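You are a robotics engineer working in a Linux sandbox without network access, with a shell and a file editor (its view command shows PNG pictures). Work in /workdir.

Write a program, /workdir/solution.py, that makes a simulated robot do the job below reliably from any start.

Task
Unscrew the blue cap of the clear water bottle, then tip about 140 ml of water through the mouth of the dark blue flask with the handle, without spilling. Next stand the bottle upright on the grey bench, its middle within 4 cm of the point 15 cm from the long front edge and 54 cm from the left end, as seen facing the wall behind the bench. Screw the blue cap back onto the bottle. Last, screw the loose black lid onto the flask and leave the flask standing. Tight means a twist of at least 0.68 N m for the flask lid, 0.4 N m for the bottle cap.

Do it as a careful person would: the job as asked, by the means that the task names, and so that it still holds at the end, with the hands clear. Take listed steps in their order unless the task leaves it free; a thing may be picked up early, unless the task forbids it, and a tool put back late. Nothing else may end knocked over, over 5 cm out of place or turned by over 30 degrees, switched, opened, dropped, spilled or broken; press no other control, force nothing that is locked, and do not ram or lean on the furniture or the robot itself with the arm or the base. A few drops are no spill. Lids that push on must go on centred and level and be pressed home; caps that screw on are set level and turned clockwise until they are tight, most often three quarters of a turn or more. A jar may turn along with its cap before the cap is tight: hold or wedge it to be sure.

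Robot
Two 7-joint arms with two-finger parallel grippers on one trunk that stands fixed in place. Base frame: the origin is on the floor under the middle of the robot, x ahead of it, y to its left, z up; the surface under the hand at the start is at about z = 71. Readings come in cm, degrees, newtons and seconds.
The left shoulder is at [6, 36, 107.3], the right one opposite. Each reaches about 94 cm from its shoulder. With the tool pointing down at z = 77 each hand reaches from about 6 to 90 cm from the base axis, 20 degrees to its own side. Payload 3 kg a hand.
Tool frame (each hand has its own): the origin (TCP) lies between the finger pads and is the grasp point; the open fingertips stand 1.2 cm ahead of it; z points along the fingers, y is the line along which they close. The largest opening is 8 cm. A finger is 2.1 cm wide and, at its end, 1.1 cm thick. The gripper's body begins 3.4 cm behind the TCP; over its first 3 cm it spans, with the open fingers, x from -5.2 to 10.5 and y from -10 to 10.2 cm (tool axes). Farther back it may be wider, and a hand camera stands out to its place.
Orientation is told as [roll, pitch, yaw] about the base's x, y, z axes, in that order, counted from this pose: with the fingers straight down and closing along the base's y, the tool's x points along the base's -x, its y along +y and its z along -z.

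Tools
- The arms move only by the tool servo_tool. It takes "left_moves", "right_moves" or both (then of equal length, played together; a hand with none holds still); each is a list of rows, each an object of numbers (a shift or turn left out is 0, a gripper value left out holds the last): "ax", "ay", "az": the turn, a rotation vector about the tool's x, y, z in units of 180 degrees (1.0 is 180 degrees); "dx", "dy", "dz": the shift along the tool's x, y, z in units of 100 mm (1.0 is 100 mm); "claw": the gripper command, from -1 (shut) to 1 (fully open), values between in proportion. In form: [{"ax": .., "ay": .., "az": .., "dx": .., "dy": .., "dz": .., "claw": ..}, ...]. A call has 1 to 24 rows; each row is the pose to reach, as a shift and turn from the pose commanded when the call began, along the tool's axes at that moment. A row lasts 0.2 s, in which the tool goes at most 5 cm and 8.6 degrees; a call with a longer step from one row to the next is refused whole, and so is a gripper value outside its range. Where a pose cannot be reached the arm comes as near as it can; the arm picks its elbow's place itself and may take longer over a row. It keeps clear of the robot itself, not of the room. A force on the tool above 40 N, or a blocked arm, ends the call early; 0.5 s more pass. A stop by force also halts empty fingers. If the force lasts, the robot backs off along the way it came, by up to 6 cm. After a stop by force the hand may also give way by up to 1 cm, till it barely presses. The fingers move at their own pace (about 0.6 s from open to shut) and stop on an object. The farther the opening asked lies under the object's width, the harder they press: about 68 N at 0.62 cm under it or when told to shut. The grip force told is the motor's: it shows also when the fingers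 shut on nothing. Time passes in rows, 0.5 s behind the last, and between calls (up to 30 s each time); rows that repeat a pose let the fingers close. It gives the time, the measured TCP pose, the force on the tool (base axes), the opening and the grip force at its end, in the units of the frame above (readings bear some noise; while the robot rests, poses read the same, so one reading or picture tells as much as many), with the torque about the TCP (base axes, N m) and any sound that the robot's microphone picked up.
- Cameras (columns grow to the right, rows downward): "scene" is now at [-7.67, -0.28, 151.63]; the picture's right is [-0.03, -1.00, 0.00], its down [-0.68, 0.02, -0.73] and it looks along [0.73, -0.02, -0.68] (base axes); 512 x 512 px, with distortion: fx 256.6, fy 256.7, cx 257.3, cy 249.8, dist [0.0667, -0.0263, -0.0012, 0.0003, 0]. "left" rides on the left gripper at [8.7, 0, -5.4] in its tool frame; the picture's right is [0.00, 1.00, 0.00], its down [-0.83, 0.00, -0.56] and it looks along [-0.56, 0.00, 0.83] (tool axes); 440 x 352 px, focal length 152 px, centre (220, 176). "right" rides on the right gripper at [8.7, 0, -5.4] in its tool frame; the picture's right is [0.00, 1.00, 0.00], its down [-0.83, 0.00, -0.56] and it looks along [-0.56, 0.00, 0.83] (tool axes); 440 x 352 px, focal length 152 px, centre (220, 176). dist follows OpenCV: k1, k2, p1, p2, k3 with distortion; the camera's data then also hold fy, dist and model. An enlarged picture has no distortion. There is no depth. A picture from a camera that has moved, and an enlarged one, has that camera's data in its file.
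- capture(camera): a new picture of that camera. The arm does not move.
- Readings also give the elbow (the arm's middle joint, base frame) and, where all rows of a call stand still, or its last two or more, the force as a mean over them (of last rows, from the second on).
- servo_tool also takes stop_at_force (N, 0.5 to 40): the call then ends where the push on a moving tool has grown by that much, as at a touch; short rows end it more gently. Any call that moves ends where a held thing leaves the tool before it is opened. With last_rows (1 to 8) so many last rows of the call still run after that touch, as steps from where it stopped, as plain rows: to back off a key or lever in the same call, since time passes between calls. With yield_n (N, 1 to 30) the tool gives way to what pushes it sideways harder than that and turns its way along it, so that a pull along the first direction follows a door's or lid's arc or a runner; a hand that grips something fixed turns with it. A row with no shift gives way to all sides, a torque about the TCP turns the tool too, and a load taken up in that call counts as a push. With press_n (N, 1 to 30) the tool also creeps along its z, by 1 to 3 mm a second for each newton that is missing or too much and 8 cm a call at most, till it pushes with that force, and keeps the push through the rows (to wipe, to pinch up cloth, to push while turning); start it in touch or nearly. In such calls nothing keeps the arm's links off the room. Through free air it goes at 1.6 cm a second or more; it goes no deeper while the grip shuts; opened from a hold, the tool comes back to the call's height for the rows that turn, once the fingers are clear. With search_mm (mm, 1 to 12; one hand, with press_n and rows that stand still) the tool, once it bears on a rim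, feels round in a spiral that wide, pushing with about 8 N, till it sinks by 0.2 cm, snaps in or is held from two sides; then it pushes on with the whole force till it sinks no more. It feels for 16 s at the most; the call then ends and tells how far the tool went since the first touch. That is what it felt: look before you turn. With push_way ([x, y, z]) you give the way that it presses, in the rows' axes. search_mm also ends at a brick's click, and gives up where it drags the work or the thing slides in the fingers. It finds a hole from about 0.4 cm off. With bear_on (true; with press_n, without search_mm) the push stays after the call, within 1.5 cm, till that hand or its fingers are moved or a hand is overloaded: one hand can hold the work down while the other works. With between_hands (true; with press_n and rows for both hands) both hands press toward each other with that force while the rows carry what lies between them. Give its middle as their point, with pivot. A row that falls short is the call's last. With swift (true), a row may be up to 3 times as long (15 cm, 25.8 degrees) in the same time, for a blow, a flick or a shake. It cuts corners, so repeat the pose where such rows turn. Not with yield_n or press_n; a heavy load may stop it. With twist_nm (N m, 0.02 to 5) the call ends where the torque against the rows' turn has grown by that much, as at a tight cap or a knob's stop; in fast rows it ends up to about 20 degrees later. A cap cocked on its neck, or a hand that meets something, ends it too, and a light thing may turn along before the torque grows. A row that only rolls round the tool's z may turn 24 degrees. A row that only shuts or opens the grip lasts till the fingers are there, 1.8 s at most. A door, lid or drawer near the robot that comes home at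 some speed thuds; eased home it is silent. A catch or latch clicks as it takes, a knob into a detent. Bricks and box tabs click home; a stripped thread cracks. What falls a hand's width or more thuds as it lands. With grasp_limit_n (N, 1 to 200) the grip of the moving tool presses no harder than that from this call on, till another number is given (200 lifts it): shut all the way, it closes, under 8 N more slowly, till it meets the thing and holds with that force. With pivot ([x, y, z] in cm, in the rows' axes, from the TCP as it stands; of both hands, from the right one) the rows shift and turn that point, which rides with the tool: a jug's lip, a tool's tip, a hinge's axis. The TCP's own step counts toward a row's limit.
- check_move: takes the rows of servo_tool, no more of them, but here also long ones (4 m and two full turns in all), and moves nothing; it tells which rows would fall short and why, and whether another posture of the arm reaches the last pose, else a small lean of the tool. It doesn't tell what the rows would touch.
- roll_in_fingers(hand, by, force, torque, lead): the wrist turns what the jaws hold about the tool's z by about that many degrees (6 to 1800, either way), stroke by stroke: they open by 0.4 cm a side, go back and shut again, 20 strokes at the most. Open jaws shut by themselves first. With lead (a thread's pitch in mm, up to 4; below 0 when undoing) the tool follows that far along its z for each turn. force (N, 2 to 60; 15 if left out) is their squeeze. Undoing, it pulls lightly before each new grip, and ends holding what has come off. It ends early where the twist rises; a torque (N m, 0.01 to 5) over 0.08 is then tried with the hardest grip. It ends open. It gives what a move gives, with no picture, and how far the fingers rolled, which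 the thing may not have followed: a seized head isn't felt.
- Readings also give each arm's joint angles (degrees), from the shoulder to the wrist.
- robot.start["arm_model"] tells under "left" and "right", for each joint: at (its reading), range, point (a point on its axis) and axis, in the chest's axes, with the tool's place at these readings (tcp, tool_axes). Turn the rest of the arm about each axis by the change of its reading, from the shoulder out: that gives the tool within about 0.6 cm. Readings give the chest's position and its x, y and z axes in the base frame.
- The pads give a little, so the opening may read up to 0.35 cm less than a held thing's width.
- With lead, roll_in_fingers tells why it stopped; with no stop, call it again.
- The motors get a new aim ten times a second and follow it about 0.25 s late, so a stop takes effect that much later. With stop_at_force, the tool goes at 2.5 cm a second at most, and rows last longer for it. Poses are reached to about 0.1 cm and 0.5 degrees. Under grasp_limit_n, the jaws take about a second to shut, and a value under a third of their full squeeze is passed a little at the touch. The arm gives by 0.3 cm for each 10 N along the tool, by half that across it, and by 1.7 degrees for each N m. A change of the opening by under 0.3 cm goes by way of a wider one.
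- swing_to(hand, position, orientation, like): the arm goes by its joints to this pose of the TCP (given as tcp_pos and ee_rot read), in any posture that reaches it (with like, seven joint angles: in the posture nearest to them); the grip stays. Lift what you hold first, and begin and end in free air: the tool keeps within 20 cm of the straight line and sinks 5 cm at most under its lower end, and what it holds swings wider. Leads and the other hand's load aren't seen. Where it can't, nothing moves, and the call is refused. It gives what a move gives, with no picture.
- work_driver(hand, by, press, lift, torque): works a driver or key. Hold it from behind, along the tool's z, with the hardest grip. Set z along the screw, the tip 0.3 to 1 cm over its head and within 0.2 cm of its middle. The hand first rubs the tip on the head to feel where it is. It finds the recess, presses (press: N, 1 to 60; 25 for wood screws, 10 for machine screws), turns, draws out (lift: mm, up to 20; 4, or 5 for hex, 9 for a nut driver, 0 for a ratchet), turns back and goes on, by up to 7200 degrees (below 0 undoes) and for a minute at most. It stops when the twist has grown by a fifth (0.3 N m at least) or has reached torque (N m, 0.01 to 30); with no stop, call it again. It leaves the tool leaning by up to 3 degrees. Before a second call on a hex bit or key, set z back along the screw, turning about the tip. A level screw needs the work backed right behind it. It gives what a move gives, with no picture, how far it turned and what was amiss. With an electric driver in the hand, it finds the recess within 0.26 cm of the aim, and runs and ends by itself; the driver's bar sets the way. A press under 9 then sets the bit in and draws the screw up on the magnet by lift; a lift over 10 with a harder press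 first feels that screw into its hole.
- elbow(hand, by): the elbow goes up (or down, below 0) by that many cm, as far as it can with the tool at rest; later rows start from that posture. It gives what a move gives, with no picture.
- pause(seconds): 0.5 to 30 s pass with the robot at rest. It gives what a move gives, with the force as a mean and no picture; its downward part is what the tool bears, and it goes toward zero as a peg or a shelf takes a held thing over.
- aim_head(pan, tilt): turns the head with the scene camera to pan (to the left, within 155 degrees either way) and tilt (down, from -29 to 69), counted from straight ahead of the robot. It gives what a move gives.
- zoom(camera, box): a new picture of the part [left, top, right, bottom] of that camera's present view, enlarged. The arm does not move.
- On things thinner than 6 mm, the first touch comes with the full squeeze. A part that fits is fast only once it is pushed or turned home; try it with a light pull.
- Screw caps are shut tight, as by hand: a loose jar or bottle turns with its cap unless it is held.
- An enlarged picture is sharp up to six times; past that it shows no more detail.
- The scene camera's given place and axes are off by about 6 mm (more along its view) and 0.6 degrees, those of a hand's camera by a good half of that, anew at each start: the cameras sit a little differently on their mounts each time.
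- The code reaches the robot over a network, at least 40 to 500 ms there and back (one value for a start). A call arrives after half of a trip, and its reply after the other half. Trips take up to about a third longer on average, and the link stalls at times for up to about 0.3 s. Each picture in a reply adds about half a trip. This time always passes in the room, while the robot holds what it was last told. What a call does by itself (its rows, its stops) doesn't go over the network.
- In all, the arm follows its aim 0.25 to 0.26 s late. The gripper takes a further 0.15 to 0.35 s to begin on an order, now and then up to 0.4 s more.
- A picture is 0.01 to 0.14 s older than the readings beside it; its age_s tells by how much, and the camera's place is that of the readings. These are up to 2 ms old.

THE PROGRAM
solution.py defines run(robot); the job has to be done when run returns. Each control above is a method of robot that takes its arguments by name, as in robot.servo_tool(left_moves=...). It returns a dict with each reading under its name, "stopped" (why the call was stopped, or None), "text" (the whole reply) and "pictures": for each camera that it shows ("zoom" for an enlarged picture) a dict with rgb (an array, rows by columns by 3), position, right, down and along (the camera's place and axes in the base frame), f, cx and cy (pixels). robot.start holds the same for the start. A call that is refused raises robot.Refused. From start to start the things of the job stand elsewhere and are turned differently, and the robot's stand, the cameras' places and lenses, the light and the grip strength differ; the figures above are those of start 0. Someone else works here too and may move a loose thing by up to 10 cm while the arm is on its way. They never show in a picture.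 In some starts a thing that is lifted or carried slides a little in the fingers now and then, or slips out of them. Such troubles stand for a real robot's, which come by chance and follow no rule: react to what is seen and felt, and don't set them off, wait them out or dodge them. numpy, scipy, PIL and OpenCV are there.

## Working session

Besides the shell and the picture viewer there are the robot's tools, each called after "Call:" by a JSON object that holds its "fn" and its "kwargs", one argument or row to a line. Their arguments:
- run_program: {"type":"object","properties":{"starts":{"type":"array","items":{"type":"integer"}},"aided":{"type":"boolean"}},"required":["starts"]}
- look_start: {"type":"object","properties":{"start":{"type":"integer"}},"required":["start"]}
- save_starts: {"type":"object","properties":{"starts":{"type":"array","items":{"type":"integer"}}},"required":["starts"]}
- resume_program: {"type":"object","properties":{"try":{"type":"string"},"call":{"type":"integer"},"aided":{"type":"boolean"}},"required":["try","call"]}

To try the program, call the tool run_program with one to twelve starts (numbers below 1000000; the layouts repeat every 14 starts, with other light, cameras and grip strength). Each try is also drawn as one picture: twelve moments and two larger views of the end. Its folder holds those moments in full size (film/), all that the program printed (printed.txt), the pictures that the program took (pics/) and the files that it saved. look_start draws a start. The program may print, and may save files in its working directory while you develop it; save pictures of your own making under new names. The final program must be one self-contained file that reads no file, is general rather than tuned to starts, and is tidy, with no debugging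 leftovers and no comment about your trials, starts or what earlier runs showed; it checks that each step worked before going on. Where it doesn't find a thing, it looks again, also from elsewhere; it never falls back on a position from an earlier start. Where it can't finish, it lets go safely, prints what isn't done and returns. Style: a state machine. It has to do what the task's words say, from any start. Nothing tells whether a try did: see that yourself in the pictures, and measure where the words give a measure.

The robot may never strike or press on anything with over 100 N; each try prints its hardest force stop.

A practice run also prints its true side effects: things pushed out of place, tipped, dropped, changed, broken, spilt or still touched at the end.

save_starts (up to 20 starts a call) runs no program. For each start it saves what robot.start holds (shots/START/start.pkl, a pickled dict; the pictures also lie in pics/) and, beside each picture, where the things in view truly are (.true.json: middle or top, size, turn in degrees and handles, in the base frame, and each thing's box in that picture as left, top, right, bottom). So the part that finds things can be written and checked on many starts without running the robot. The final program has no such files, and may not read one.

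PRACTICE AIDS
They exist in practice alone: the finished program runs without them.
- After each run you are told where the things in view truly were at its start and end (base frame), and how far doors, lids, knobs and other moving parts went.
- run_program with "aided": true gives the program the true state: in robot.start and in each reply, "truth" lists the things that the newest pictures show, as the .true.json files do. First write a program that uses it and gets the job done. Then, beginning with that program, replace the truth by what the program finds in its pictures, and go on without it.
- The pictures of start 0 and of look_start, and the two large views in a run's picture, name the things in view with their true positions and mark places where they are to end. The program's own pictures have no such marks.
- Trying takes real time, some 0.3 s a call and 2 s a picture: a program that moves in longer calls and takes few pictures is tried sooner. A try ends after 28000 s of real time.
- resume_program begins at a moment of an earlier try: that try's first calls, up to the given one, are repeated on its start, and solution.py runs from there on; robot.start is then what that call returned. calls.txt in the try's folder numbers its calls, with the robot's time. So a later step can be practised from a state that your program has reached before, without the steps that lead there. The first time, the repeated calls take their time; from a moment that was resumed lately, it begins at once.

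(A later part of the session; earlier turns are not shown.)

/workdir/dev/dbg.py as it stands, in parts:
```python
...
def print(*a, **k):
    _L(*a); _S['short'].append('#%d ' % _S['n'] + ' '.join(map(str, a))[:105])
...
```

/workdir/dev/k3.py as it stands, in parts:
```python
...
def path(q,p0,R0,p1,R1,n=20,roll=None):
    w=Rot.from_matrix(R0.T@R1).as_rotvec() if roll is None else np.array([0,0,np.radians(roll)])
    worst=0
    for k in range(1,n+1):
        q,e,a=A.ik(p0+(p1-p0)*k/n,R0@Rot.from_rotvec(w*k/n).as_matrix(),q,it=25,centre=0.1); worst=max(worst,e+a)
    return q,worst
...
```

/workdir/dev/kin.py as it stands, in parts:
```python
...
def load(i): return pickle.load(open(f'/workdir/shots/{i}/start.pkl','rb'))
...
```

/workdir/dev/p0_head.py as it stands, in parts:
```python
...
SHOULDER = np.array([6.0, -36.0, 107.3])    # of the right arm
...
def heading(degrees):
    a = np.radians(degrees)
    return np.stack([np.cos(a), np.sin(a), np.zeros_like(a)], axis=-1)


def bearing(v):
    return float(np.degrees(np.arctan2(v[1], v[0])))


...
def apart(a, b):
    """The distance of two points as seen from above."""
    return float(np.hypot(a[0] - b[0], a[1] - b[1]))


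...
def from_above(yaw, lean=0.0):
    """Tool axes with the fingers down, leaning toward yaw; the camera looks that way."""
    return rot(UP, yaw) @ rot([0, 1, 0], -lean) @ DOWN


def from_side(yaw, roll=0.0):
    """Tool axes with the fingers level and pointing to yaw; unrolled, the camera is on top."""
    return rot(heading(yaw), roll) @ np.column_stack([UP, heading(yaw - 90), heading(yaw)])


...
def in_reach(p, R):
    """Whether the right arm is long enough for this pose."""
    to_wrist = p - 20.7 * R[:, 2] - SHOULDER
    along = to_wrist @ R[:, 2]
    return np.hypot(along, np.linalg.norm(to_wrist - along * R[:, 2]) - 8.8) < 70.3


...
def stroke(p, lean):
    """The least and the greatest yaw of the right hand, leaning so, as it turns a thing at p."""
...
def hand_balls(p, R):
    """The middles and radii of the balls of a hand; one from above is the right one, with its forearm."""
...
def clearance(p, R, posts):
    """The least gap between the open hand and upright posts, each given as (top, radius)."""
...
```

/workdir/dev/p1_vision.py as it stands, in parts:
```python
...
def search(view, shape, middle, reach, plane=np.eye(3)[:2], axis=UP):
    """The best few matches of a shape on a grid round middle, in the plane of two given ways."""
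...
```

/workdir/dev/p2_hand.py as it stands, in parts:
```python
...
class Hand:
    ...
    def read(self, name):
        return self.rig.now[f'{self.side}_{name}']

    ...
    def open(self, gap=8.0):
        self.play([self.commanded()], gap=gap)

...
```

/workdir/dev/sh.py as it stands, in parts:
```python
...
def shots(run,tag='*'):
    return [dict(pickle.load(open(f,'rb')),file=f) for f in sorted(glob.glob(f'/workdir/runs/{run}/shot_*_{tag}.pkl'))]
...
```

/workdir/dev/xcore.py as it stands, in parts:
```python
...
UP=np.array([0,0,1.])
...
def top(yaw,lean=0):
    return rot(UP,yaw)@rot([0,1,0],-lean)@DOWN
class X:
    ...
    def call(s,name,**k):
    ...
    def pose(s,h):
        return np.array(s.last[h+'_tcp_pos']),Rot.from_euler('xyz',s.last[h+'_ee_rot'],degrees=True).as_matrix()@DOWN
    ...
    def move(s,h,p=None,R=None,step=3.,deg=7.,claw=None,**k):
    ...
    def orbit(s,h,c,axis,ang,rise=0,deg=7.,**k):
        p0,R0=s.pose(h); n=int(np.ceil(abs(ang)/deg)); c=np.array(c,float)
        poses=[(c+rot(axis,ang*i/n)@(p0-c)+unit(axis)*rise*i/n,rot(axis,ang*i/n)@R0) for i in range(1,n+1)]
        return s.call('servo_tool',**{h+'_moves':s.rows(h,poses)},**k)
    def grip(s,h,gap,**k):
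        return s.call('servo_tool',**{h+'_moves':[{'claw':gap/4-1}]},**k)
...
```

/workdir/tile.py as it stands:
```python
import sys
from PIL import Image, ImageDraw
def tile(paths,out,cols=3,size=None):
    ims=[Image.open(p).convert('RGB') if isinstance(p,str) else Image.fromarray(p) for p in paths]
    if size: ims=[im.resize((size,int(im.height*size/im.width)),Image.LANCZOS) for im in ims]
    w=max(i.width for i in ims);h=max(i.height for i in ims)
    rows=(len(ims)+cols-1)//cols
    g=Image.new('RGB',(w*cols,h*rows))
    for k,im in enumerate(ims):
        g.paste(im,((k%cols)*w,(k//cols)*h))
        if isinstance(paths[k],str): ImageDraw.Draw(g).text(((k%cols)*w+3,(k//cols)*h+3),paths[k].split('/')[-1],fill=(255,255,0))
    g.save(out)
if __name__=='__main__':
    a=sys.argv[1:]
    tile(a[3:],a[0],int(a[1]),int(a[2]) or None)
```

```bash
cd /workdir/runs; grep -l "left the tool" 0{08,09,10,11,12,14,15}_*/log.txt 0{08,09,10,11,12}_*/printed.txt 2>/dev/null; for f in $(grep -l "left the tool" 0{08,09,10,11,12}_*/log.txt 2>/dev/null); do echo == $f; grep -B8 -A8 -m1 "left the tool" $f | cut -c1-220; done; echo; for s in 015_*; do echo $s $(grep -c NONE $s/log.txt); done | tr '\n' ' '; tail -5 016_start23/printed.txt | cut -c1-400
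```

```text
012_start205/log.txt
015_start305/log.txt
012_start205/printed.txt
== 012_start205/log.txt
64 t99 unscrew_cap>grip_anew R1 gras=200.0 [46.88,24.28,94.47] y56 l0.3 F[-0.3,0.44,0.93] T0.02 g3.12/65 
65 t101 unscrew_cap>take_off R5  [46.80,24.14,94.50] y116 l0.2 F[-0.7,3.3,0.3] T0.05 g3.12/65 
66 t103 unscrew_cap>take_off R8 stop=6 [46.86,24.13,96.74] y116 l0.2 F[-0.3,-0.1,-0.8] T0.01 g3.12/65 
67 t105 unscrew_cap>take_off R4  [46.87,24.02,101.77] y116 l0.2 F[0.4,0.0,0.3] T0.03 g3.12/65 
68 t106 lift_bottle L4  [46.71,24.46,83.87] az-70 t0.1 F[-0.7,0.9,-3.0] T0.00 g5.95/30 
69 t126 lift_bottle>weigh L0 seco=20 [46.71,24.46,83.86] az-70 t0.1 F[0.01,-0.02,-2.62] T-0.01 g5.95/30 
   70 z25 see open bottle [46.80,24.26,95.45] s1.00 a0.1 yaw -85.0 tilt 0 ERR [0.02,0.15,0.05] inleft [11.59,-0.03,0.24]
71 t128 pour R3  [46.98,23.92,102.55] y116 l0.2 F[0.3,0.8,-0.7] T0.02 g3.12/65 
72 t132 pour R13  [53.64,5.32,104.18] y35 l0.2 F[-0.2,0.0,0.0] T0.01 g0.00/46 STOP row 13 (right hand): the held thing left the tool; the commanded pose is now the measured one heard: thud
Trying "pour" anew: stopped in row 13 (right hand): the held thing left the tool; the commanded pose is now the measured one.
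73 t133 pour R3  [53.49,5.30,104.16] y35 l0.2 F[0.5,0.3,-0.3] T-0.02 g0.00/47 
   74 z26 see flask [50.27,3.00,88.16] s1.00 a0.0 yaw -26.0 tilt 0 ERR [0.16,-0.02,0.16]
75 t136 pour L13  [63.48,12.51,83.93] az-55 t0.2 F[0.5,-0.6,-2.4] T-0.02 g5.90/32 
76 t139 pour>tilt_to L13  [63.12,12.36,88.23] az-55 t55.0 F[0.2,-0.9,-2.9] T0.04 g5.88/33 
   77 z27 see open bottle [56.51,7.27,94.19] s1.00 a55.0 yaw -63.0 tilt 55 ERR [0.12,0.06,0.05] inleft [10.24,-0.10,0.38]
   78 z28 see flask [50.28,3.00,88.16] s1.00 a0.0 yaw -26.0 tilt 0 ERR [0.17,-0.02,0.16]
79 t142 pour>tilt_to L6  [60.06,10.25,89.27] az-55 t70.1 F[-0.7,-0.2,-2.2] T0.00 g5.88/33 

015_start300 0 015_start301 0 015_start302 0 015_start303 0 015_start304 0 015_start305 0 015_start306 1 015_start307 0 015_start308 0 015_start309 5 015_start310 2 015_start311 1 #142 Trying "park_cap" anew: stopped in row 4 (right hand): the force on the tool passed its limit at 44 N (th
#145 Trying "park_cap" anew: stopped in row 4 (right hand): the force on the tool passed its limit at 40 N (th
#145 Giving up: the step "park_cap" keeps failing.
#154 Not done: pour the water; stand the bottle at its place; screw the cap back on; screw the lid onto the fl
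sim 261 real 523
```

```bash
cd /workdir/runs; for s in 306 309 310 311; do echo == $s; grep -B1 -A2 NONE 015_start$s/log.txt | cut -c1-200 | head -24; done; grep -h inleft 014*/log.txt 015*/log.txt | awk '{print $NF}' | sed 's/\[//' | cut -d, -f1 | awk '{printf "%.1f\n",$1}' | sort | uniq -c
```

```text
== 306
96 t202 pour>weigh L0 seco=12 [59.52,6.82,91.55] az-55 t91.9 F[-0.04,-0.06,-1.61] T-0.01 g6.13/26 
   97 z35 see open bottle NONE 
98 t207 pour>tilt_to L15  [59.52,6.90,91.71] az-55 t92.2 F[0.07,-0.11,-1.51] T-0.02 g6.13/27 
99 t219 pour>weigh L0 seco=12 [59.52,6.90,91.71] az-55 t92.2 F[-0.02,-0.01,-1.48] T-0.05 g6.13/27 
== 309
   5 z1 see bottle [55.22,16.00,94.30] s1.00 a0.0 
   6 z2 see flask NONE 
7 t10 survey>go_to_lookout R3  [48.02,-31.99,114.00] y0 l0.0 F[0.5,-1.2,0.3] T-0.01 g8.01/0 
8 t11 survey>go_to_lookout L3  [51.97,53.99,115.94] az0 t90.0 F[0.5,-0.7,-1.0] T0.01 g7.99/0 
   9 z3 see flask NONE 
   10 z4 see flask NONE 
   11 z5 see flask NONE 
12 t23 survey>go_to_lookout R7  [57.99,-14.14,118.12] y0 l0.1 F[0.6,-0.1,0.2] T0.04 g8.01/0 
13 t26 survey>go_to_lookout L7  [41.90,36.04,120.15] az45 t90.1 F[-0.6,-0.8,0.2] T-0.03 g7.99/0 
   14 z6 see flask NONE 
   15 z7 see flask [65.99,-3.18,86.80] s0.92 a0.0 
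   16 z8 see lid [59.83,-22.46,70.28] s1.00 a0.0 
== 310
   5 z1 see bottle [49.90,17.95,94.14] s1.00 a0.0 
   6 z2 see flask NONE 
7 t13 survey>go_to_lookout R3  [47.98,-32.01,113.99] y0 l0.0 F[0.6,0.2,0.7] T-0.01 g8.00/0 
8 t15 survey>go_to_lookout L3  [52.00,53.99,115.96] az0 t90.0 F[0.2,-0.1,0.4] T0.05 g7.98/0 
   9 z3 see flask NONE 
   10 z4 see flask [52.56,0.71,86.41] s0.97 a0.0 
   11 z5 see lid [53.30,-18.22,69.98] s0.99 a0.0 
== 311
105 t234 pour>weigh L0 seco=12 [59.87,6.90,91.74] az-55 t92.8 F[0.01,0.01,-1.32] T0.00 g6.08/26 
   106 z40 see open bottle NONE 
107 t238 pour>tilt_to L15  [59.86,6.89,91.81] az-55 t92.6 F[-0.17,0.04,-1.17] T0.02 g6.08/26 
108 t250 pour>weigh L0 seco=12 [59.86,6.89,91.81] az-55 t92.6 F[0.01,-0.01,-1.29] T0.02 g6.06/27 
      1 11.1
     10 11.2
     19 11.3
     52 11.4
     53 11.5
     12 11.6
      7 11.7
      6 11.8
      3 11.9
```

```bash
cd /workdir/runs; python3 - <<'E'
import glob,re,numpy as np
for f in sorted(glob.glob('01[2456]_*/log.txt')):
    L=open(f).read().split('\n'); out=[]
    for name,stop in (('lid','take_lid>reach_down'),('bottle','take_bottle>reach_in L1'),('flask','move_flask>reach_down R1')):
        P=[]
        for l in L:
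            if stop in l: break
            m=re.search(r'see %s \[([-\d.]+),([-\d.]+)'%name,l)
            if m: P.append([float(m[1]),float(m[2])])
        P=np.array(P); out.append(np.ptp(P,axis=0).max() if len(P) else -1)
    if max(out)>2.2: print(f,np.round(out,1))
E
grep -l check_move ../dev/*.py; ls /workdir/runs/012_start205; cat /workdir/runs/012_start205/printed.txt | tail -12 | cut -c1-200; grep "see cap" /workdir/runs/012_start205/log.txt | head -5
```

```text
012_start204/log.txt [1.3 0.8 2.3]
012_start206/log.txt [1.3 1.1 2.3]
015_start302/log.txt [1.6 1.4 2.3]
016_start25/log.txt [0.7 1.6 2.5]
calls.txt
film
film.png
log.txt
pics
printed.txt
solution.py
trace.pkl
#72 heard: thud
#72 Trying "pour" anew: stopped in row 13 (right hand): the held thing left the tool; the commanded pose is now the measured one.
#96 Poured about 157 ml.
#108 Giving up: the cap is lost.
#115 Not done: screw the cap back on; screw the lid onto the flask.
sim 226 real 2107
```

View /workdir/runs/016_start16/film.png

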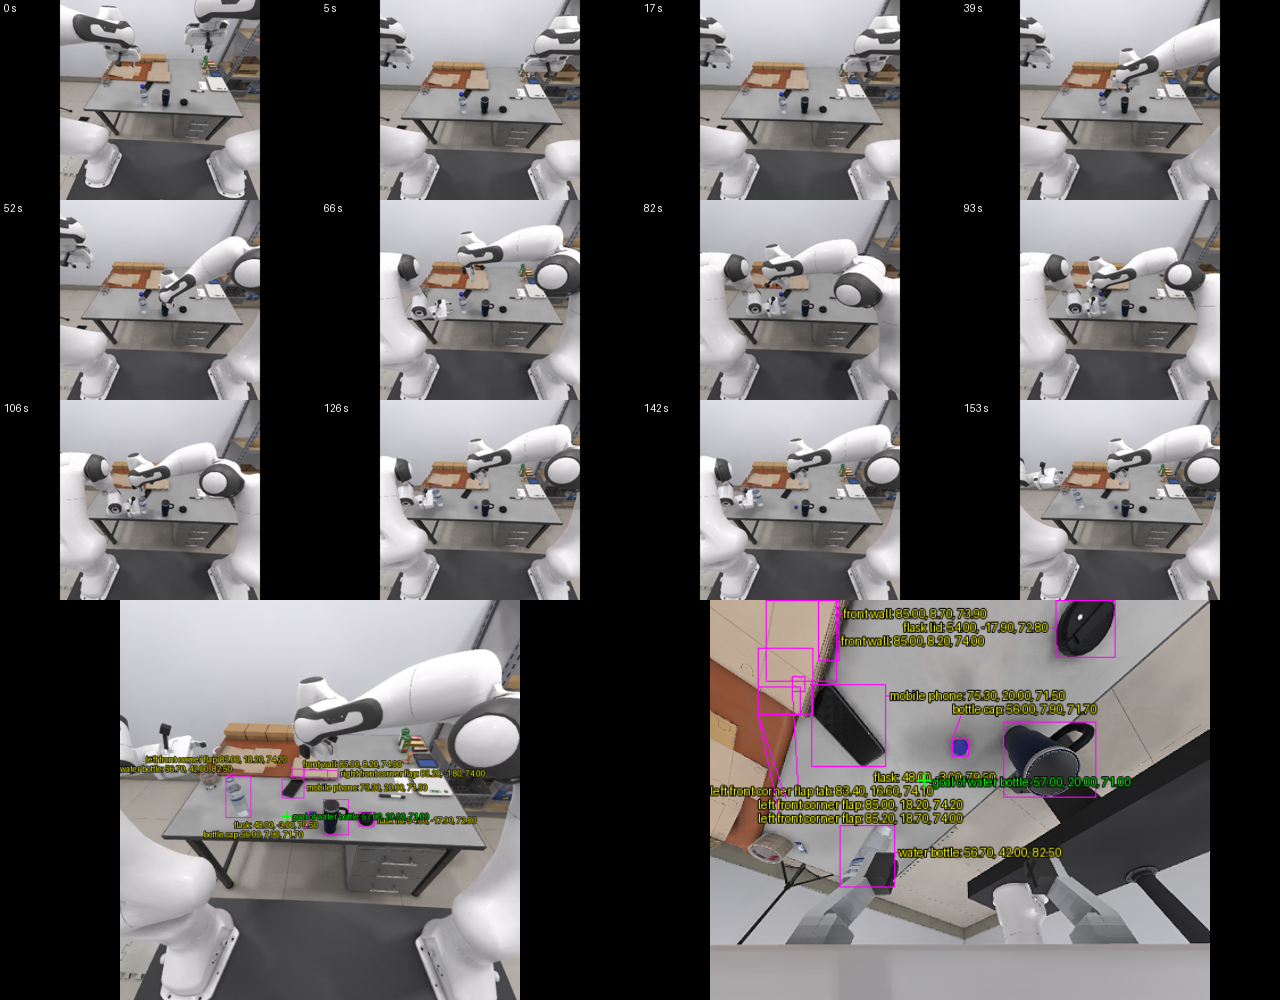

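```bash
cd /workdir/dev; cat xcore.py | head -60; echo ----; cat x3.py | head -50; sed -n 66,86p ../runs/016_start23/calls.txt | cut -c1-150
```

```text
import numpy as np, cv2, pickle
from scipy.spatial.transform import Rotation as Rot
np.set_printoptions(precision=2,suppress=True,linewidth=170)
UP=np.array([0,0,1.])
def unit(v):
    v=np.asarray(v,float); return v/np.linalg.norm(v)
def rot(axis,deg):
    x,y,z=unit(axis); a=np.radians(deg); K=np.array([[0,-z,y],[z,0,-x],[-y,x,0]])
    return np.eye(3)+np.sin(a)*K+(1-np.cos(a))*K@K
DOWN=np.diag([-1.,1,-1])
def hd(az): return np.array([np.cos(np.radians(az)),np.sin(np.radians(az)),0])
def side(az):
    z=hd(az); return np.column_stack([UP,np.cross(z,UP),z])
def top(yaw,lean=0):
    return rot(UP,yaw)@rot([0,1,0],-lean)@DOWN
class X:
    def __init__(s,robot): s.r=robot; s.last=robot.start; s.n=0
    def call(s,name,**k):
        r=getattr(s.r,name)(**k); s.n+=1
        if 'left_tcp_pos' in r: s.last=r
        if r.get('stopped'): print('  #',s.n,name,'STOP',r['stopped'])
        known=('time_s','left_','right_','chest','head pan','left joints allow','right joints allow')
        if name not in('zoom','capture'):
            ex=[l for l in r['text'].split('\n') if not l.startswith(known)]
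            if ex: print('  #',s.n,name,ex)
        return r
    def pose(s,h):
        return np.array(s.last[h+'_tcp_pos']),Rot.from_euler('xyz',s.last[h+'_ee_rot'],degrees=True).as_matrix()@DOWN
    def rows(s,h,poses,claw=None):
        p0,R0=s.pose(h); out=[]
        for p,R in poses:
            d=R0.T@(p-p0)/10; a=Rot.from_matrix(R0.T@R).as_rotvec()/np.pi
            row=dict(zip(('dx','dy','dz','ax','ay','az'),map(float,np.r_[d,a])))
            if claw is not None: row['claw']=claw
            out.append(row)
        return out
    def move(s,h,p=None,R=None,step=3.,deg=7.,claw=None,**k):
        while True:
            p0,R0=s.pose(h)
            p=p0 if p is None else np.array(p,float); R=R0 if R is None else R
            w=Rot.from_matrix(R@R0.T).as_rotvec()
            n=max(1,int(np.ceil(max(np.linalg.norm(p-p0)/step,np.degrees(np.linalg.norm(w))/deg))))
            poses=[(p0+(p-p0)*i/n,Rot.from_rotvec(w*i/n).as_matrix()@R0) for i in range(1,min(n,24)+1)]
            r=s.call('servo_tool',**{h+'_moves':s.rows(h,poses,claw)},**k)
            if n<=24 or r['stopped']: return r
    def orbit(s,h,c,axis,ang,rise=0,deg=7.,**k):
        p0,R0=s.pose(h); n=int(np.ceil(abs(ang)/deg)); c=np.array(c,float)
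        poses=[(c+rot(axis,ang*i/n)@(p0-c)+unit(axis)*rise*i/n,rot(axis,ang*i/n)@R0) for i in range(1,n+1)]
        return s.call('servo_tool',**{h+'_moves':s.rows(h,poses)},**k)
    def grip(s,h,gap,**k):
        return s.call('servo_tool',**{h+'_moves':[{'claw':gap/4-1}]},**k)
    def swing(s,h,p,R,like=None):
        e=Rot.from_matrix(R@DOWN).as_euler('xyz',degrees=True)
        k={} if like is None else {'like':[float(v) for v in like]}
        return s.call('swing_to',hand=h,position=[float(v) for v in p],orientation=[float(v) for v in e],**k)
    def show(s,tag,hs=('left','right')):
        r=s.last
        for h in hs:
            print(s.n,tag,h[0],'t',r['time_s'],r[h+'_tcp_pos'],r[h+'_ee_rot'],'F',r.get(h+'_mean force',r[h+'_ft_force']),'T',r[h+'_ft_torque'],'gap',r[h+'_finger_gap'],r[h+'_grip_force'],'q',np.round(r[h+'_joint angles']).astype(int))
    def T(s): return {t['name']:t for t in s.last['truth']}
----
def _body(job):
    h = job.right; rig = job.rig; shots = []
    def tr(name='bottle cap'):
        r = rig.call('capture', camera='right'); t = {t['name']: t for t in r['truth']}.get(name)
        if not t:
            r = rig.call('capture', camera='scene'); t = {t['name']: t for t in r['truth']}.get(name)
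        return (np.array(t['centre']), t) if t else (None, None)
    def pics(tag, c, t, yaw):
        for height, y in ((24, yaw), (9, yaw + 90)):
            h.move(at_height(c, 72 + height), from_above(y)); rig.look('right', c, 3.5 if height < 20 else 10)
            shots.append(dict(tag=tag, zoom=_S['zoom'], true=t, mount=rig.mounts['right']))
        _pk.dump(shots, open('shots.pkl', 'wb'))
    job.survey(); job.calibrate(); job.move_flask(); job.take_bottle(); job.lean = least_lean([job.bottle()]); job.take_off(BOTTLE_CAP)
    S = job.work_spot + [15, -9, 0]; away = bearing(S - SHOULDER); yaw = away + 90
    R = from_above(yaw, job.lean); h.move(at_height(S, 98), R); h.move(at_height(S, 75), R); h.shift(-3.5 * UP, step=0.3, stop_at_force=3); h.open(5.5); h.shift(6 * UP)
    c, t = tr(); print('laid', c - S, t['tilt']); pics('up', c, t, away)
    yaw = away - 90 + 0.0 if int(h.pose()[0][0] * 100) % 2 else away + 80
    try:
      for k in range(4):
        R = from_above(yaw, -45); p = at_height(c, 72.78) + (0.8 * heading(yaw) if k % 2 else 0) * (1 if k == 3 else -1)
        h.open(6.0); h.move(p + 9 * UP, R); st = h.move(p, R, step=1.0, stop_at_force=4); z = h.pose()[0][2]; h.shut(30.0); g = h.read('finger_gap')
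        h.shift(4 * UP); R = from_above(yaw, 35); h.move(at_height(S, 76), R); st2 = h.shift(-4 * UP, step=0.3, stop_at_force=3); z2 = h.pose()[0][2]
        h.open(5.0); h.shift(7 * UP); c, t = tr(); print('tip', k, 'yaw %.0f' % yaw, st, z, g, st2, z2, '->', c - S, t['tilt'], t['yaw']); pics('tip%d' % k, c, dict(t, hand=yaw), away)
    except Setback as e:
        print('SETBACK', e); h.open(); h.shift(10 * UP)
    for name, shape, grip, cases in (('bottle cap', CAP, 0.75, ((12, 0), (24, 0), (24, 1), (24, 2), (24, 1), (24, 2))), ('flask lid', LID, 0.1, ((10, 1), (20, 0), (20, 1), (20, 2)))):
        h.move(at_height(S, 100), from_above(away)); c, t = tr(name)
        for height, speed in cases:
            if c is None or 10 < t['tilt'] < 170: break
            R = from_above(105 if shape is LID else away + 80)
            h.open(); h.travel(c + (grip + 8) * UP, R, 95); h.move(c + grip * UP, R, step=2.0, stop_at_force=5); h.shut(60.0)
            D = S + ([0, -12, 0] if shape is LID else 0)
            h.rise(71 + height + 1.4); h.move(at_height(D + [0, -speed, 0], 71 + height + 1.4), R)
            p = h.pose()[0]; h.play([(p + [0, 2.0 * speed * (k + 1), 0], R) for k in range(4)], gap=8.0 if shape is LID else 4.0)
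            rig.call('pause', seconds=2.0); h.move(at_height(D, 100), R); c, t = tr(name)
            print('drop', name, height, speed, '->', None if c is None else (c - D, t['tilt']))
            if c is not None and t['tilt'] > 10 and in_reach(at_height(c, 82), from_above(away)) and apart(c, job.places[RIM]) > 13: pics('drop', c, t, away)
66 108.9 s servo_tool
67 110.5 s pause
68 111.7 s servo_tool
69 111.8 s capture
70 113.3 s servo_tool
71 114.5 s servo_tool
72 116.3 s servo_tool
73 116.4 s zoom
74 118.0 s zoom
75 120.3 s servo_tool
76 123.5 s servo_tool
77 126.5 s servo_tool
78 126.7 s zoom
79 129.8 s servo_tool
80 129.9 s zoom
81 132.7 s servo_tool
82 134.4 s servo_tool
83 140.1 s servo_tool
84 141.3 s servo_tool
85 142.5 s servo_tool
86 144.9 s servo_tool
```

```bash
cd /workdir/dev; cat > x4.py <<'E'
def run(robot):
    x=X(robot); c=np.array([47.0,24.1,94.4])
    def sh(tag):
        r=x.last; print(tag,r['right_tcp_pos'],r['right_ee_rot'][2],'F',r['right_ft_force'],'T',r['right_ft_torque'][2],r['right_finger_gap'],(r['stopped'] or '')[:40])
    def tr():
        t={t['name']:t for t in x.call('capture',camera='right')['truth']}
        print('   ',[(n[-6:],t[n]['centre'],t[n]['yaw'],t[n]['tilt']) for n in('bottle cap','water bottle') if n in t])
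    def lift(f=6):
        p=x.pose('right')[0]; r=x.move('right',p+2*UP,step=.3,stop_at_force=f); sh('lift'); tr()
        if r['stopped']: x.move('right',p)
        return not r['stopped']
    def turn(a,**k):
        p=x.pose('right')[0]; x.orbit('right',p,UP,a,rise=.3*a/360,deg=6,**k); sh('turn %d'%a); tr()
    tr()
    r=robot.check_move(right_moves=[dict(dz=-1.0),dict(dz=-1.0,dx=6.0),dict(dz=-1.0,az=0.9)]); print({k:v for k,v in r.items() if k!='truth'})
    r=robot.check_move(right_moves=[dict(dz=-1.0)]); print({k:v for k,v in r.items() if k!='truth'})
    if not lift():
        turn(40,twist_nm=0.2)
        if not lift():
            turn(-60,twist_nm=0.2); turn(120,twist_nm=0.3)
            if not lift(): return
    for k in range(2):
        x.grip('right',4.6); x.call('pause',seconds=1.0); tr()
        x.move('right',c,top(30)); x.grip('right',0.0); sh('regrip'); tr()
        turn(40 if k==0 else 0.5,twist_nm=0.2)
        if not lift():
            turn(-60,twist_nm=0.2); turn(120,twist_nm=0.3)
            if not lift(): return
E
cat xcore.py x4.py | sed "s/        if r.get('stopped'): print.*//" > ../solution.py
```

```text
(no output)
```

Call:
{"fn": "resume_program", "kwargs": {
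  "try": "016_start23",
  "call": 82,
  "aided": true
}}

```text
start 23: the program ran to its end; ended at 143 s after 18 calls; force stops 0; side effects: water bottle broken; water bottle is still touched; picture: runs/017_start23/film.png
truly, at the start (base frame, cm): water bottle middle [46.9, 24.2, 82.5], turned -91.0 degrees; flask middle [66.4, 10.4, 79.5], turned 69.0 degrees; bench front top [55.0, 9.0, 71.0], turned -90.0 degrees; bottle cap middle [46.9, 24.2, 93.6], turned -91.0 degrees; flask lid middle [54.0, -12.9, 72.8], turned -90.0 degrees; marker cap middle [70.0, -23.9, 72.0], turned 179.0 degrees; right front corner flap middle [85.2, 3.2, 74.0], turned to 0.0 degrees (shut 0.0, open 90.0)
truly, at the end (base frame, cm): water bottle middle [47.0, 24.3, 82.7], turned -86.0 degrees; flask middle [50.2, 2.4, 79.5], turned -35.0 degrees; bench front top [55.0, 9.0, 71.0], turned -90.0 degrees; mobile phone middle [75.3, 25.0, 71.5], turned -20.0 degrees; bottle cap middle [79.8, 25.3, 72.7], turned 112.0 degrees; left front corner flap middle [85.0, 23.2, 74.2], turned to 3.6 degrees (shut 0.0, open 90.0); left front corner flap middle [85.2, 23.7, 74.0], turned to 1.1 degrees (shut 0.0, open 90.0); flask lid middle [54.0, -12.9, 72.8], turned -90.0 degrees; front wall middle [85.0, 13.2, 74.0], turned to 0.0 degrees (shut 0.0, open 90.0); right front corner flap middle [85.2, 3.2, 74.0], turned to 0.0 degrees (shut 0.0, open 90.0)
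truly, parts that move: right front corner flap turns from 0 (shut) to 90 (open) degrees: 0 at the start, 0 to 0 on the way, 0 at the end; front wall turns from 0 (shut) to 90 (open) degrees: 0 at the start, 0 to 0 on the way, 0 at the end; left front corner flap turns from 0 (shut) to 90 (open) degrees: 3.6 at the start, 3.6 to 3.6 on the way, 3.6 at the end; right side wall turns from 0 (shut) to 90 (open) degrees: 0 at the start, 0 to 0 on the way, 0 at the end; left side wall turns from 0 (shut) to 90 (open) degrees: 2.5 at the start, 2.5 to 2.5 on the way, 2.5 at the end; left front corner flap turns from 0 (shut) to 90 (open) degrees: 3.6 at the start, 3.6 to 3.6 on the way, 3.6 at the end; left front corner flap turns from 0 (shut) to 90 (open) degrees: 1.1 at the start, 1.1 to 1.1 on the way, 1.1 at the end
t by 53.8 cm and 0.0 degrees; another posture of the arm reaches the last pose)', 'right hand would fall short': 'row 2, 3 (row 2: the arm would meet the other arm; short by 53.8 cm and 0.0 degrees; another posture of the arm reaches the last pose)', 'pictures': {}}
{'stopped': None, 'text': 'every row is in reach', 'every row is in reach': '', 'pictures': {}}
  # 2 servo_tool ["stopped in row 3 (right hand): the force on the tool changed by as much as was asked; the commanded pose now lies on the row's line, as far along as the tool got"]
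lift [47.07, 24.11, 94.4] -34.1 F [-0.4, -0.1, 1.1] T -0.04 2.29 stopped in row 3 (right hand): the force
    [('le cap', [79.8, 25.3, 72.7], 112.0, 180), ('bottle', [46.9, 24.2, 82.5], -85.0, 0)]
  # 5 servo_tool ['stopped in row 2 (right hand): the torque grew by the amount asked; the commanded pose is now the measured one']
turn 40 [47.06, 24.15, 94.37] -33.5 F [-0.2, -0.3, -0.3] T 0.0 2.32 stopped in row 2 (right hand): the torqu
    [('le cap', [79.8, 25.3, 72.7], 112.0, 180), ('bottle', [47.0, 24.3, 82.5], -85.0, 0)]
  # 7 servo_tool ["stopped in row 3 (right hand): the force on the tool changed by as much as was asked; the commanded pose now lies on the row's line, as far along as the tool got"]
lift [47.07, 24.16, 94.45] -33.5 F [-0.1, 0.4, 0.3] T 0.0 2.32 stopped in row 3 (right hand): the force
    [('le cap', [79.8, 25.3, 72.7], 112.0, 180), ('bottle', [47.0, 24.2, 82.6], -85.0, 0)]
  # 10 servo_tool ['stopped in row 2 (right hand): the torque grew by the amount asked; the commanded pose is now the measured one']
turn -60 [47.11, 24.13, 94.39] -37.6 F [0.1, 0.8, 0.3] T -0.62 2.27 stopped in row 2 (right hand): the torqu
    [('le cap', [79.8, 25.3, 72.7], 112.0, 180), ('bottle', [47.0, 24.3, 82.6], -86.0, 0)]
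  # 12 servo_tool ['stopped in row 2 (right hand): the torque grew by the amount asked; the commanded pose is now the measured one']
turn 120 [47.15, 24.15, 94.39] -36.2 F [0.7, -0.5, 0.9] T 0.18 2.21 stopped in row 2 (right hand): the torqu
    [('le cap', [79.8, 25.3, 72.7], 112.0, 180), ('bottle', [47.0, 24.3, 82.6], -86.0, 0)]
  # 14 servo_tool ["stopped in row 3 (right hand): the force on the tool changed by as much as was asked; the commanded pose now lies on the row's line, as far along as the tool got"]
lift [47.14, 24.18, 94.53] -36.2 F [-0.8, -0.5, -0.5] T 0.04 2.2 stopped in row 3 (right hand): the force
    [('le cap', [79.8, 25.3, 72.7], 112.0, 180), ('bottle', [47.0, 24.3, 82.7], -86.0, 0)]
```

```bash
cd /workdir/dev; grep -B6 STAGED ../runs/016_start23/log.txt | cut -c1-150; cat > x4.py <<'E'
def run(robot):
    x=X(robot); c=np.array([46.95,24.15,94.55])
    def sh(tag):
        r=x.last; print(tag,r['right_tcp_pos'][2],r['right_ee_rot'][2],'Fz',r['right_ft_force'][2],'T',r['right_ft_torque'][2],r['right_finger_gap'],'STOP' if r['stopped'] else '',end=' ')
    def tr():
        t={t['name']:t for t in x.call('capture',camera='right')['truth']}; a=t['bottle cap']
        print('cap',a['centre'],a['yaw'],a['tilt'],'b',t['water bottle']['yaw']); return a
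    def lift(h,f=6):
        p=x.pose('right')[0]; r=x.move('right',p+h*UP,step=.3,stop_at_force=f); sh('lift'); tr()
        if r['stopped']: x.move('right',p)
        return not r['stopped']
    def turn(a,**k):
        p=x.pose('right')[0]; x.orbit('right',p,UP,a,rise=.3*a/360,deg=6,**k); sh('turn %d'%a); tr()
    tr()
    if not lift(1.0): return
    for k,h in enumerate((0.5,1.0,1.0,1.5)):
        x.move('right',c+h*UP,top(30)); x.grip('right',4.6); x.call('pause',seconds=1.0); print('drop',h,end=' '); a=tr()
        if abs(a['centre'][2]-94)>.3 or a['tilt']>5: return
        x.move('right',c,top(30)); x.grip('right',0.0)
        if k%2: turn(40,twist_nm=0.2)
        if not lift(1.2):
            turn(40,twist_nm=0.2)
            if not lift(1.2):
                turn(-60,twist_nm=0.2); turn(120,twist_nm=0.2)
                if not lift(1.2): return
E
cat xcore.py x4.py | sed "s/        if r.get('stopped'): print.*//; s/            if ex: print.*//" > ../solution.py
```

```text
63 t103 unscrew_cap>grip_anew R3  [47.06,24.20,94.32] y56 l0.1 F[0.2,-0.5,0.7] T-0.01 g4.63/0 
64 t104 unscrew_cap>grip_anew R1 gras=200.0 [47.03,24.16,94.35] y56 l0.4 F[-0.34,0.58,0.04] T0.01 g3.10/68 
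65 t106 unscrew_cap>take_off R6  [47.01,24.24,94.38] y117 l0.2 F[-1.5,-0.1,0.1] T0.01 g3.10/68 
66 t109 unscrew_cap>take_off R8  [47.04,24.21,96.19] y116 l0.2 F[0.0,-0.05,-0.01] T0.02 g4.02/0 
67 t110 unscrew_cap>take_off L0 seco=1.0 [46.85,24.40,81.04] az-70 t0.1 F[-0.29,0.06,-0.35] T-0.03 g5.94/27 
68 t112 unscrew_cap>take_off R1  [47.04,24.21,96.19] y116 l0.2 F[-0.05,-0.22,0.02] T0.00 g0.00/50 
STAGED unscrew_cap at [47.01,24.24,96.21] gap 0.0 -> [46.9, 24.1, 94.0] 0
```

Call:
{"fn": "resume_program", "kwargs": {
  "try": "016_start23",
  "call": 65,
  "aided": true
}}

```text
start 23: the program ran to its end; ended at 190 s after 80 calls; force stops 0; side effects: water bottle is still touched; water bottle/cap is still touched; picture: runs/018_start23/film.png
truly, at the start (base frame, cm): water bottle middle [46.9, 24.2, 82.5], turned -91.0 degrees; flask middle [66.4, 10.4, 79.5], turned 69.0 degrees; bench front top [55.0, 9.0, 71.0], turned -90.0 degrees; bottle cap middle [46.9, 24.2, 93.6], turned -91.0 degrees; flask lid middle [54.0, -12.9, 72.8], turned -90.0 degrees; marker cap middle [70.0, -23.9, 72.0], turned 179.0 degrees; right front corner flap middle [85.2, 3.2, 74.0], turned to 0.0 degrees (shut 0.0, open 90.0)
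truly, at the end (base frame, cm): water bottle middle [47.3, 24.2, 82.8], turned -81.0 degrees; flask middle [50.2, 2.4, 79.5], turned -35.0 degrees; bench front top [55.0, 9.0, 71.0], turned -90.0 degrees; bottle cap middle [47.0, 24.3, 95.5], turned -143.0 degrees; mobile phone middle [75.3, 25.0, 71.5], turned -20.0 degrees; left front corner flap middle [85.0, 23.2, 74.2], turned to 3.6 degrees (shut 0.0, open 90.0); left front corner flap middle [85.2, 23.7, 74.0], turned to 1.1 degrees (shut 0.0, open 90.0); flask lid middle [54.0, -12.9, 72.8], turned -90.0 degrees; front wall middle [85.0, 13.2, 74.0], turned to 0.0 degrees (shut 0.0, open 90.0); right front corner flap middle [85.2, 3.2, 74.0], turned to 0.0 degrees (shut 0.0, open 90.0)
truly, parts that move: right front corner flap turns from 0 (shut) to 90 (open) degrees: 0 at the start, 0 to 0 on the way, 0 at the end; front wall turns from 0 (shut) to 90 (open) degrees: 0 at the start, 0 to 0 on the way, 0 at the end; left front corner flap turns from 0 (shut) to 90 (open) degrees: 3.6 at the start, 3.6 to 3.6 on the way, 3.6 at the end; right side wall turns from 0 (shut) to 90 (open) degrees: 0 at the start, 0 to 0 on the way, 0 at the end; left side wall turns from 0 (shut) to 90 (open) degrees: 2.5 at the start, 2.5 to 2.5 on the way, 2.5 at the end; left front corner flap turns from 0 (shut) to 90 (open) degrees: 3.6 at the start, 3.6 to 3.6 on the way, 3.6 at the end; left front corner flap turns from 0 (shut) to 90 (open) degrees: 1.1 at the start, 1.1 to 1.1 on the way, 1.1 at the end; right front corner flap tab turns from 0 (shut) to 60 (open) degrees: 0.1 at the start, 0.1 to 0.1 on the way, 0.1 at the end
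cap [47.0, 24.1, 94.0] -120.0 1 b -85.0
lift 95.34 116.6 Fz -0.1 T 0.0 3.12  cap [47.1, 24.1, 95.0] -120.0 1 b -85.0
drop 0.5 cap [46.9, 24.2, 94.0] 152.0 0 b -85.0
lift 94.53 29.8 Fz -0.7 T 0.0 3.11 STOP cap [46.9, 24.1, 94.0] 152.0 0 b -85.0
turn 40 94.51 32.8 Fz -0.3 T 0.0 3.11 STOP cap [47.0, 24.1, 94.0] 155.0 1 b -83.0
lift 94.59 33.0 Fz -0.1 T -0.04 3.11 STOP cap [47.0, 24.1, 94.0] 155.0 0 b -83.0
turn -60 94.5 -26.9 Fz 0.3 T 0.03 3.11  cap [47.0, 24.1, 93.9] 95.0 0 b -83.0
turn 120 94.57 93.1 Fz -0.5 T 0.04 3.11  cap [47.0, 24.1, 94.0] -145.0 1 b -83.0
lift 95.77 93.0 Fz -0.3 T 0.0 3.11  cap [47.0, 24.1, 95.2] -145.0 1 b -83.0
drop 1.0 cap [47.0, 24.1, 94.0] 153.0 0 b -83.0
turn 40 94.52 33.2 Fz 0.3 T -0.14 3.12 STOP cap [47.1, 24.2, 94.0] 156.0 0 b -83.0
lift 94.59 33.2 Fz 0.4 T -0.01 3.12 STOP cap [47.0, 24.2, 94.0] 156.0 0 b -83.0
turn 40 94.55 34.4 Fz 1.2 T -0.08 3.12 STOP cap [47.1, 24.2, 94.0] 157.0 0 b -82.0
lift 94.67 34.5 Fz 0.7 T 0.03 3.12 STOP cap [47.1, 24.2, 94.1] 157.0 0 b -82.0
turn -60 94.53 -25.6 Fz 0.7 T -0.02 3.12  cap [47.1, 24.1, 94.0] 97.0 0 b -82.0
turn 120 94.67 94.6 Fz 0.5 T 0.0 3.12  cap [47.0, 24.2, 94.1] -143.0 0 b -82.0
lift 95.76 94.5 Fz -0.7 T -0.03 3.12  cap [47.0, 24.2, 95.2] -143.0 0 b -82.0
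drop 1.0 cap [47.1, 24.2, 94.1] 152.0 0 b -82.0
lift 94.77 30.3 Fz -0.1 T 0.0 3.13 STOP cap [47.1, 24.2, 94.2] 152.0 0 b -82.0
turn 40 94.69 70.3 Fz 0.5 T 0.0 3.13  cap [47.0, 24.3, 94.2] -168.0 1 b -82.0
lift 95.84 70.2 Fz 0.2 T 0.0 3.13  cap [46.9, 24.3, 95.3] -168.0 1 b -82.0
drop 1.5 cap [47.1, 24.2, 94.2] 152.0 0 b -82.0
turn 40 94.55 33.6 Fz -0.2 T -0.12 3.13 STOP cap [47.1, 24.2, 94.2] 156.0 0 b -81.0
lift 94.7 33.6 Fz -2.1 T -0.02 3.12 STOP cap [47.1, 24.1, 94.3] 156.0 0 b -81.0
turn 40 94.62 34.4 Fz -1.5 T -0.14 3.12 STOP cap [47.2, 24.2, 94.2] 157.0 0 b -81.0
lift 94.7 34.4 Fz -1.5 T -0.01 3.12 STOP cap [47.2, 24.2, 94.3] 157.0 1 b -81.0
turn -60 94.62 -25.1 Fz -0.6 T -0.01 3.12  cap [47.1, 24.2, 94.2] 97.0 1 b -81.0
turn 120 94.69 94.6 Fz 0.9 T 0.0 3.12  cap [47.0, 24.2, 94.2] -143.0 1 b -81.0
lift 95.91 94.5 Fz 0.0 T -0.01 3.12  cap [47.0, 24.3, 95.5] -143.0 1 b -81.0
```

```bash
cd /workdir/dev; cat > g1.py <<'E'
import numpy as np, kin, sys
from multiprocessing import Pool
G={}; exec(open('p0_head.py').read(),G); globals().update({k:v for k,v in G.items() if not k.startswith('__')})
def posts(front,flask,aside):
    b=front+([2,38,24] if aside else [2,16,24]); m=np.r_[flask[:2],88.]
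    return [(b,3.3),(m,3.3),(m+5.6*heading(-65)-1.3*UP,1.8),*((c+r*UP,r) for c,r in zip(*hand_balls(b-14*UP+3*aside*UP,from_side(-70))))]
def old(p,P):
    return any(clearance(p,from_above(y,l),P)>.8 and in_reach(p,from_above(y,l)) for l in (0,20,32) for y in np.arange(*stroke(p,l),10.))
def new(p,P):
    a=bearing(p-SHOULDER)
    return any(in_reach(p,R) and clearance(p,R,P)>.8 for l in (0,20,32,-20,-40) for s in range(-70,171,10) for R in [from_above(a+s,l)])
def cell(a):
    front,d=a; p=front+[*d,1.2]; f=front+[-6.5,-5,0]
    if apart(p,f)<4.9: return 'F'
    if old(p,posts(front,f,0)): return '.'
    if old(p,posts(front,f,1)): return 'b'
    if new(p,posts(front,f,1)): return 'n'
    for g in ([-6.5,20,0],[-6.5,10,0],[8,-10,0],[-6.5,-33,0]):
        if apart(p,front+g)>8 and old(p,posts(front,front+g,1)): return 'm'
    return '#'
if __name__=='__main__':
  with Pool() as pool:
    M=[]
    for fr in ((55,4),(60,9),(75,4)):
        front=np.array([*fr,71.]); M.append([''.join(pool.map(cell,[(front,(x,y)) for y in range(26,-27,-2)])) for x in range(16,-13,-2)])
    for x,r in zip(range(16,-13,-2),zip(*M)): print('%3d'%x,'  '.join(r))
E
nproc; time python3 g1.py; grep -h "drop\|tip\|laid" ../runs/013_*/printed.txt | cut -c1-110 | head -70
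```

```text
2
 16 ######mmmmm................  ############mmm............  ###########################
 14 #####mmmmmn................  ##########mmmmm............  #######################n...
 12 ####mmmmmmnnnnnn...........  #########mmmmmnn...........  ####################m......
 10 ###mmmmmmmnnnnnnn..........  ########mmmmmmnnn..........  ##################mm.......
  8 ##mnnbnnnnnnnnnnnn.........  #######mmmmmmmnnnn.........  ###############mmmmm.......
  6 #mbbbbbnnnnnnnnnnnn........  ######mmmmmmmmnnnnn........  #############mmmmmmm.......
  4 bbbbbbbbnnnnnnnnnnnn.......  #####mmnmmmmmmnnnnnn.......  ############mmmmmmmm.......
  2 bbbbbbbbnnnnnnnnnnnn.......  ####mbnbnnnnmmmnnnnn.......  ##########mmmmmmmmmn.......
  0 bbbbbbbbnnnnnnnnnnnn.......  ###bbbbbnnnnmmmmnnnn.......  #########mmmmmmmmmmn.......
 -2 bbbbbbbbbnnnnmmFFmmn.......  ##bbbbbbbnnnnmmFFmmn.......  #######nnmmmmmmFFmmn.......
 -4 bbbbbbbbbbnnmmFFFFmm.......  #nbbbbbbbbnnmmFFFFmm.......  ######bbbbnnmmFFFFmm.......
 -6 bbbbbbbbbbnnmmFFFFm........  nbbbbbbbbbnnmmFFFFm........  ####nbb.bbbnmmFFFFm........
 -8 bbbbbb..bbb.mmFFFFm........  bbbbbb..bbb.mmFFFFm........  ###nbb...bb.nmFFFFm........
-10 bbbbb.........FFFF.........  bbbbb.........FFFF.........  ##nbb.........FFFF.........
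-12 bb.........................  bb.........................  #nb........................
#202 drop flask lid 20 1 -> (array([-0.75, -0.94,  1.8 ]), 0)
#213 drop flask lid 20 2 -> (array([0.05, 6.06, 1.8 ]), 0)
#236 drop flask lid 20 1 -> (array([3.38, 4.85, 1.8 ]), 0)
#247 drop flask lid 20 2 -> (array([0.28, 4.65, 1.8 ]), 0)
#157 drop bottle cap 24 0 -> (array([-0.04,  0.03,  0.7 ]), 0)
#168 drop bottle cap 24 1 -> (array([-3.34,  6.23,  0.7 ]), 0)
#210 drop flask lid 20 1 -> (array([-0.1 ,  3.02,  1.8 ]), 0)
#221 drop flask lid 20 2 -> (array([-0.  ,  2.22,  1.8 ]), 0)
#236 drop flask lid 20 1 -> (array([-4.14,  3.12,  1.8 ]), 0)
#247 drop flask lid 20 2 -> (array([-1.04,  4.12,  1.8 ]), 0)
real	0m30.187s
user	0m52.514s
sys	0m0.451s
```

```bash
cd /workdir/runs; python3 - <<'E'
import glob,pickle,os
F=[]
for d in sorted(glob.glob('013_*')):
    if not os.path.exists(d+'/shots.pkl'): continue
    S=pickle.load(open(d+'/shots.pkl','rb')); Z=sorted(glob.glob(d+'/pics/*_zoom.png'))
    print(d,[(s['tag'],s['true']['tilt'],s['zoom']) for s in S][1::2])
    for tag in ('up','tip1'):
        for s in S:
            if s['tag']==tag and s['zoom']<=len(Z): F.append(Z[s['zoom']-1])
open('/tmp/f.txt','w').write(' '.join(F))
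E
python3 ../tile.py /tmp/inv.png 8 170 $(cat /tmp/f.txt); grep -h "tip\|drop" 013_*/log.txt | grep -v servo | grep "^tip\|^drop\|^SET" | cut -c1-130
```

```text
013_start11 [('up', 0, 30), ('tip0', 0, 32), ('tip1', 0, 34), ('tip2', 0, 36), ('tip3', 0, 38), ('drop', 90, 40)]
013_start12 [('up', 0, 26), ('tip0', 0, 28), ('tip1', 0, 30), ('tip2', 0, 32), ('tip3', 0, 34)]
013_start2 [('up', 0, 26), ('tip0', 0, 28), ('tip1', 0, 30), ('tip2', 0, 32), ('tip3', 0, 34)]
013_start3 [('up', 0, 30), ('drop', 180, 32), ('drop', 180, 34), ('drop', 180, 36)]
013_start4 [('up', 0, 26), ('tip0', 0, 28), ('tip1', 0, 30), ('tip2', 0, 32), ('tip3', 0, 34)]
tip 0 yaw 104 True 79.03 0.0 True 73.98 -> [0.85 0.36 0.7 ] 0 17.0
tip 1 yaw 104 True 78.86 0.0 True 73.98 -> [1.05 0.46 0.7 ] 0 17.0
tip 2 yaw 104 True 78.66 0.01 True 73.99 -> [1.45 0.56 0.7 ] 0 17.0
tip 3 yaw 104 True 78.58 0.0 True 73.98 -> [2.15 0.76 0.7 ] 0 18.0
drop bottle cap 12 0 -> (array([-0.05,  0.06,  0.7 ]), 0)
drop bottle cap 24 0 -> (array([-0.25, -0.84,  1.6 ]), 90)
drop flask lid 10 1 -> (array([-1.05,  1.86,  1.8 ]), 0)
drop flask lid 20 0 -> (array([ 0.05, -0.04,  1.8 ]), 0)
drop flask lid 20 1 -> (array([-0.75, -0.94,  1.8 ]), 0)
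drop flask lid 20 2 -> (array([0.05, 6.06, 1.8 ]), 0)
tip 0 yaw 104 True 78.96 0.0 True 74.0 -> [0.18 0.15 0.7 ] 0 172.0
tip 1 yaw 104 True 78.49 0.02 True 73.99 -> [0.18 0.15 0.7 ] 0 171.0
tip 2 yaw 104 True 78.43 0.05 True 74.0 -> [0.18 0.15 0.7 ] 0 171.0
tip 3 yaw 104 True 78.02 0.05 True 73.98 -> [0.18 0.15 0.7 ] 0 171.0
drop bottle cap 12 0 -> (array([-0.02,  0.05,  0.7 ]), 0)
drop bottle cap 24 0 -> (array([0.08, 0.05, 0.7 ]), 0)
drop bottle cap 24 1 -> (array([-0.12,  3.75,  0.7 ]), 0)
drop bottle cap 24 2 -> (array([0.28, 2.85, 0.7 ]), 0)
drop bottle cap 24 1 -> (array([-0.12,  2.95,  0.7 ]), 0)
drop bottle cap 24 2 -> (array([-0.02,  6.25,  0.7 ]), 0)
drop flask lid 10 1 -> (array([0.18, 2.45, 1.8 ]), 0)
drop flask lid 20 0 -> (array([7.18, 3.05, 1.8 ]), 0)
drop flask lid 20 1 -> (array([3.38, 4.85, 1.8 ]), 0)
drop flask lid 20 2 -> (array([0.28, 4.65, 1.8 ]), 0)
tip 0 yaw 104 True 78.95 0.12 True 74.0 -> [ 0.16 -0.07  0.7 ] 0 125.0
tip 1 yaw 104 True 78.63 0.05 True 73.99 -> [ 0.26 -0.07  0.7 ] 0 125.0
tip 2 yaw 104 True 78.45 0.0 True 73.99 -> [0.26 0.03 0.7 ] 0 125.0
tip 3 yaw 104 True 78.37 0.02 True 73.97 -> [0.86 0.13 0.7 ] 0 125.0
drop bottle cap 12 0 -> (array([ 0.06, -0.07,  0.7 ]), 0)
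drop bottle cap 24 0 -> (array([-0.04,  0.03,  0.7 ]), 0)
drop bottle cap 24 1 -> (array([-3.34,  6.23,  0.7 ]), 0)
drop bottle cap 12 0 -> (array([-0.4 , -0.38,  0.7 ]), 180)
drop bottle cap 24 0 -> (array([0.1 , 0.02, 0.7 ]), 180)
drop bottle cap 24 1 -> (array([-0.1 ,  2.22,  0.7 ]), 180)
drop bottle cap 24 2 -> (array([ 1.5 , 10.02,  0.7 ]), 0)
drop bottle cap 24 1 -> (array([-0.3 ,  3.22,  0.7 ]), 0)
drop bottle cap 24 2 -> (array([-0.  ,  6.92,  0.7 ]), 0)
drop flask lid 10 1 -> (array([-0.  ,  3.02,  1.8 ]), 0)
drop flask lid 20 0 -> (array([ 5.6 , -0.78,  1.8 ]), 0)
drop flask lid 20 1 -> (array([-0.1 ,  3.02,  1.8 ]), 0)
drop flask lid 20 2 -> (array([-0.  ,  2.22,  1.8 ]), 0)
tip 0 yaw 110 True 78.25 0.0 True 73.97 -> [ 0.06 -0.08  0.7 ] 0 -108.0
tip 1 yaw 110 True 77.94 0.01 True 73.96 -> [0.36 0.12 0.7 ] 0 -108.0
tip 2 yaw 110 True 77.86 0.01 True 74.01 -> [0.76 0.32 0.7 ] 0 -108.0
tip 3 yaw 110 True 77.81 0.0 True 73.97 -> [1.16 0.42 0.7 ] 0 -108.0
drop bottle cap 12 0 -> (array([0.16, 0.02, 0.7 ]), 0)
drop bottle cap 24 0 -> (array([-0.04,  0.02,  0.7 ]), 0)
drop bottle cap 24 1 -> (array([-0.04,  1.02,  0.7 ]), 0)
drop bottle cap 24 2 -> (array([-0.14, -1.08,  0.7 ]), 0)
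drop bottle cap 24 1 -> (array([-0.14,  2.32,  0.7 ]), 0)
drop bottle cap 24 2 -> (array([0.16, 7.02, 0.7 ]), 0)
drop flask lid 10 1 -> (array([-0.14,  1.62,  1.8 ]), 0)
drop flask lid 20 0 -> (array([-0.14, -0.18,  1.8 ]), 0)
drop flask lid 20 1 -> (array([-4.14,  3.12,  1.8 ]), 0)
drop flask lid 20 2 -> (array([-1.04,  4.12,  1.8 ]), 0)
```

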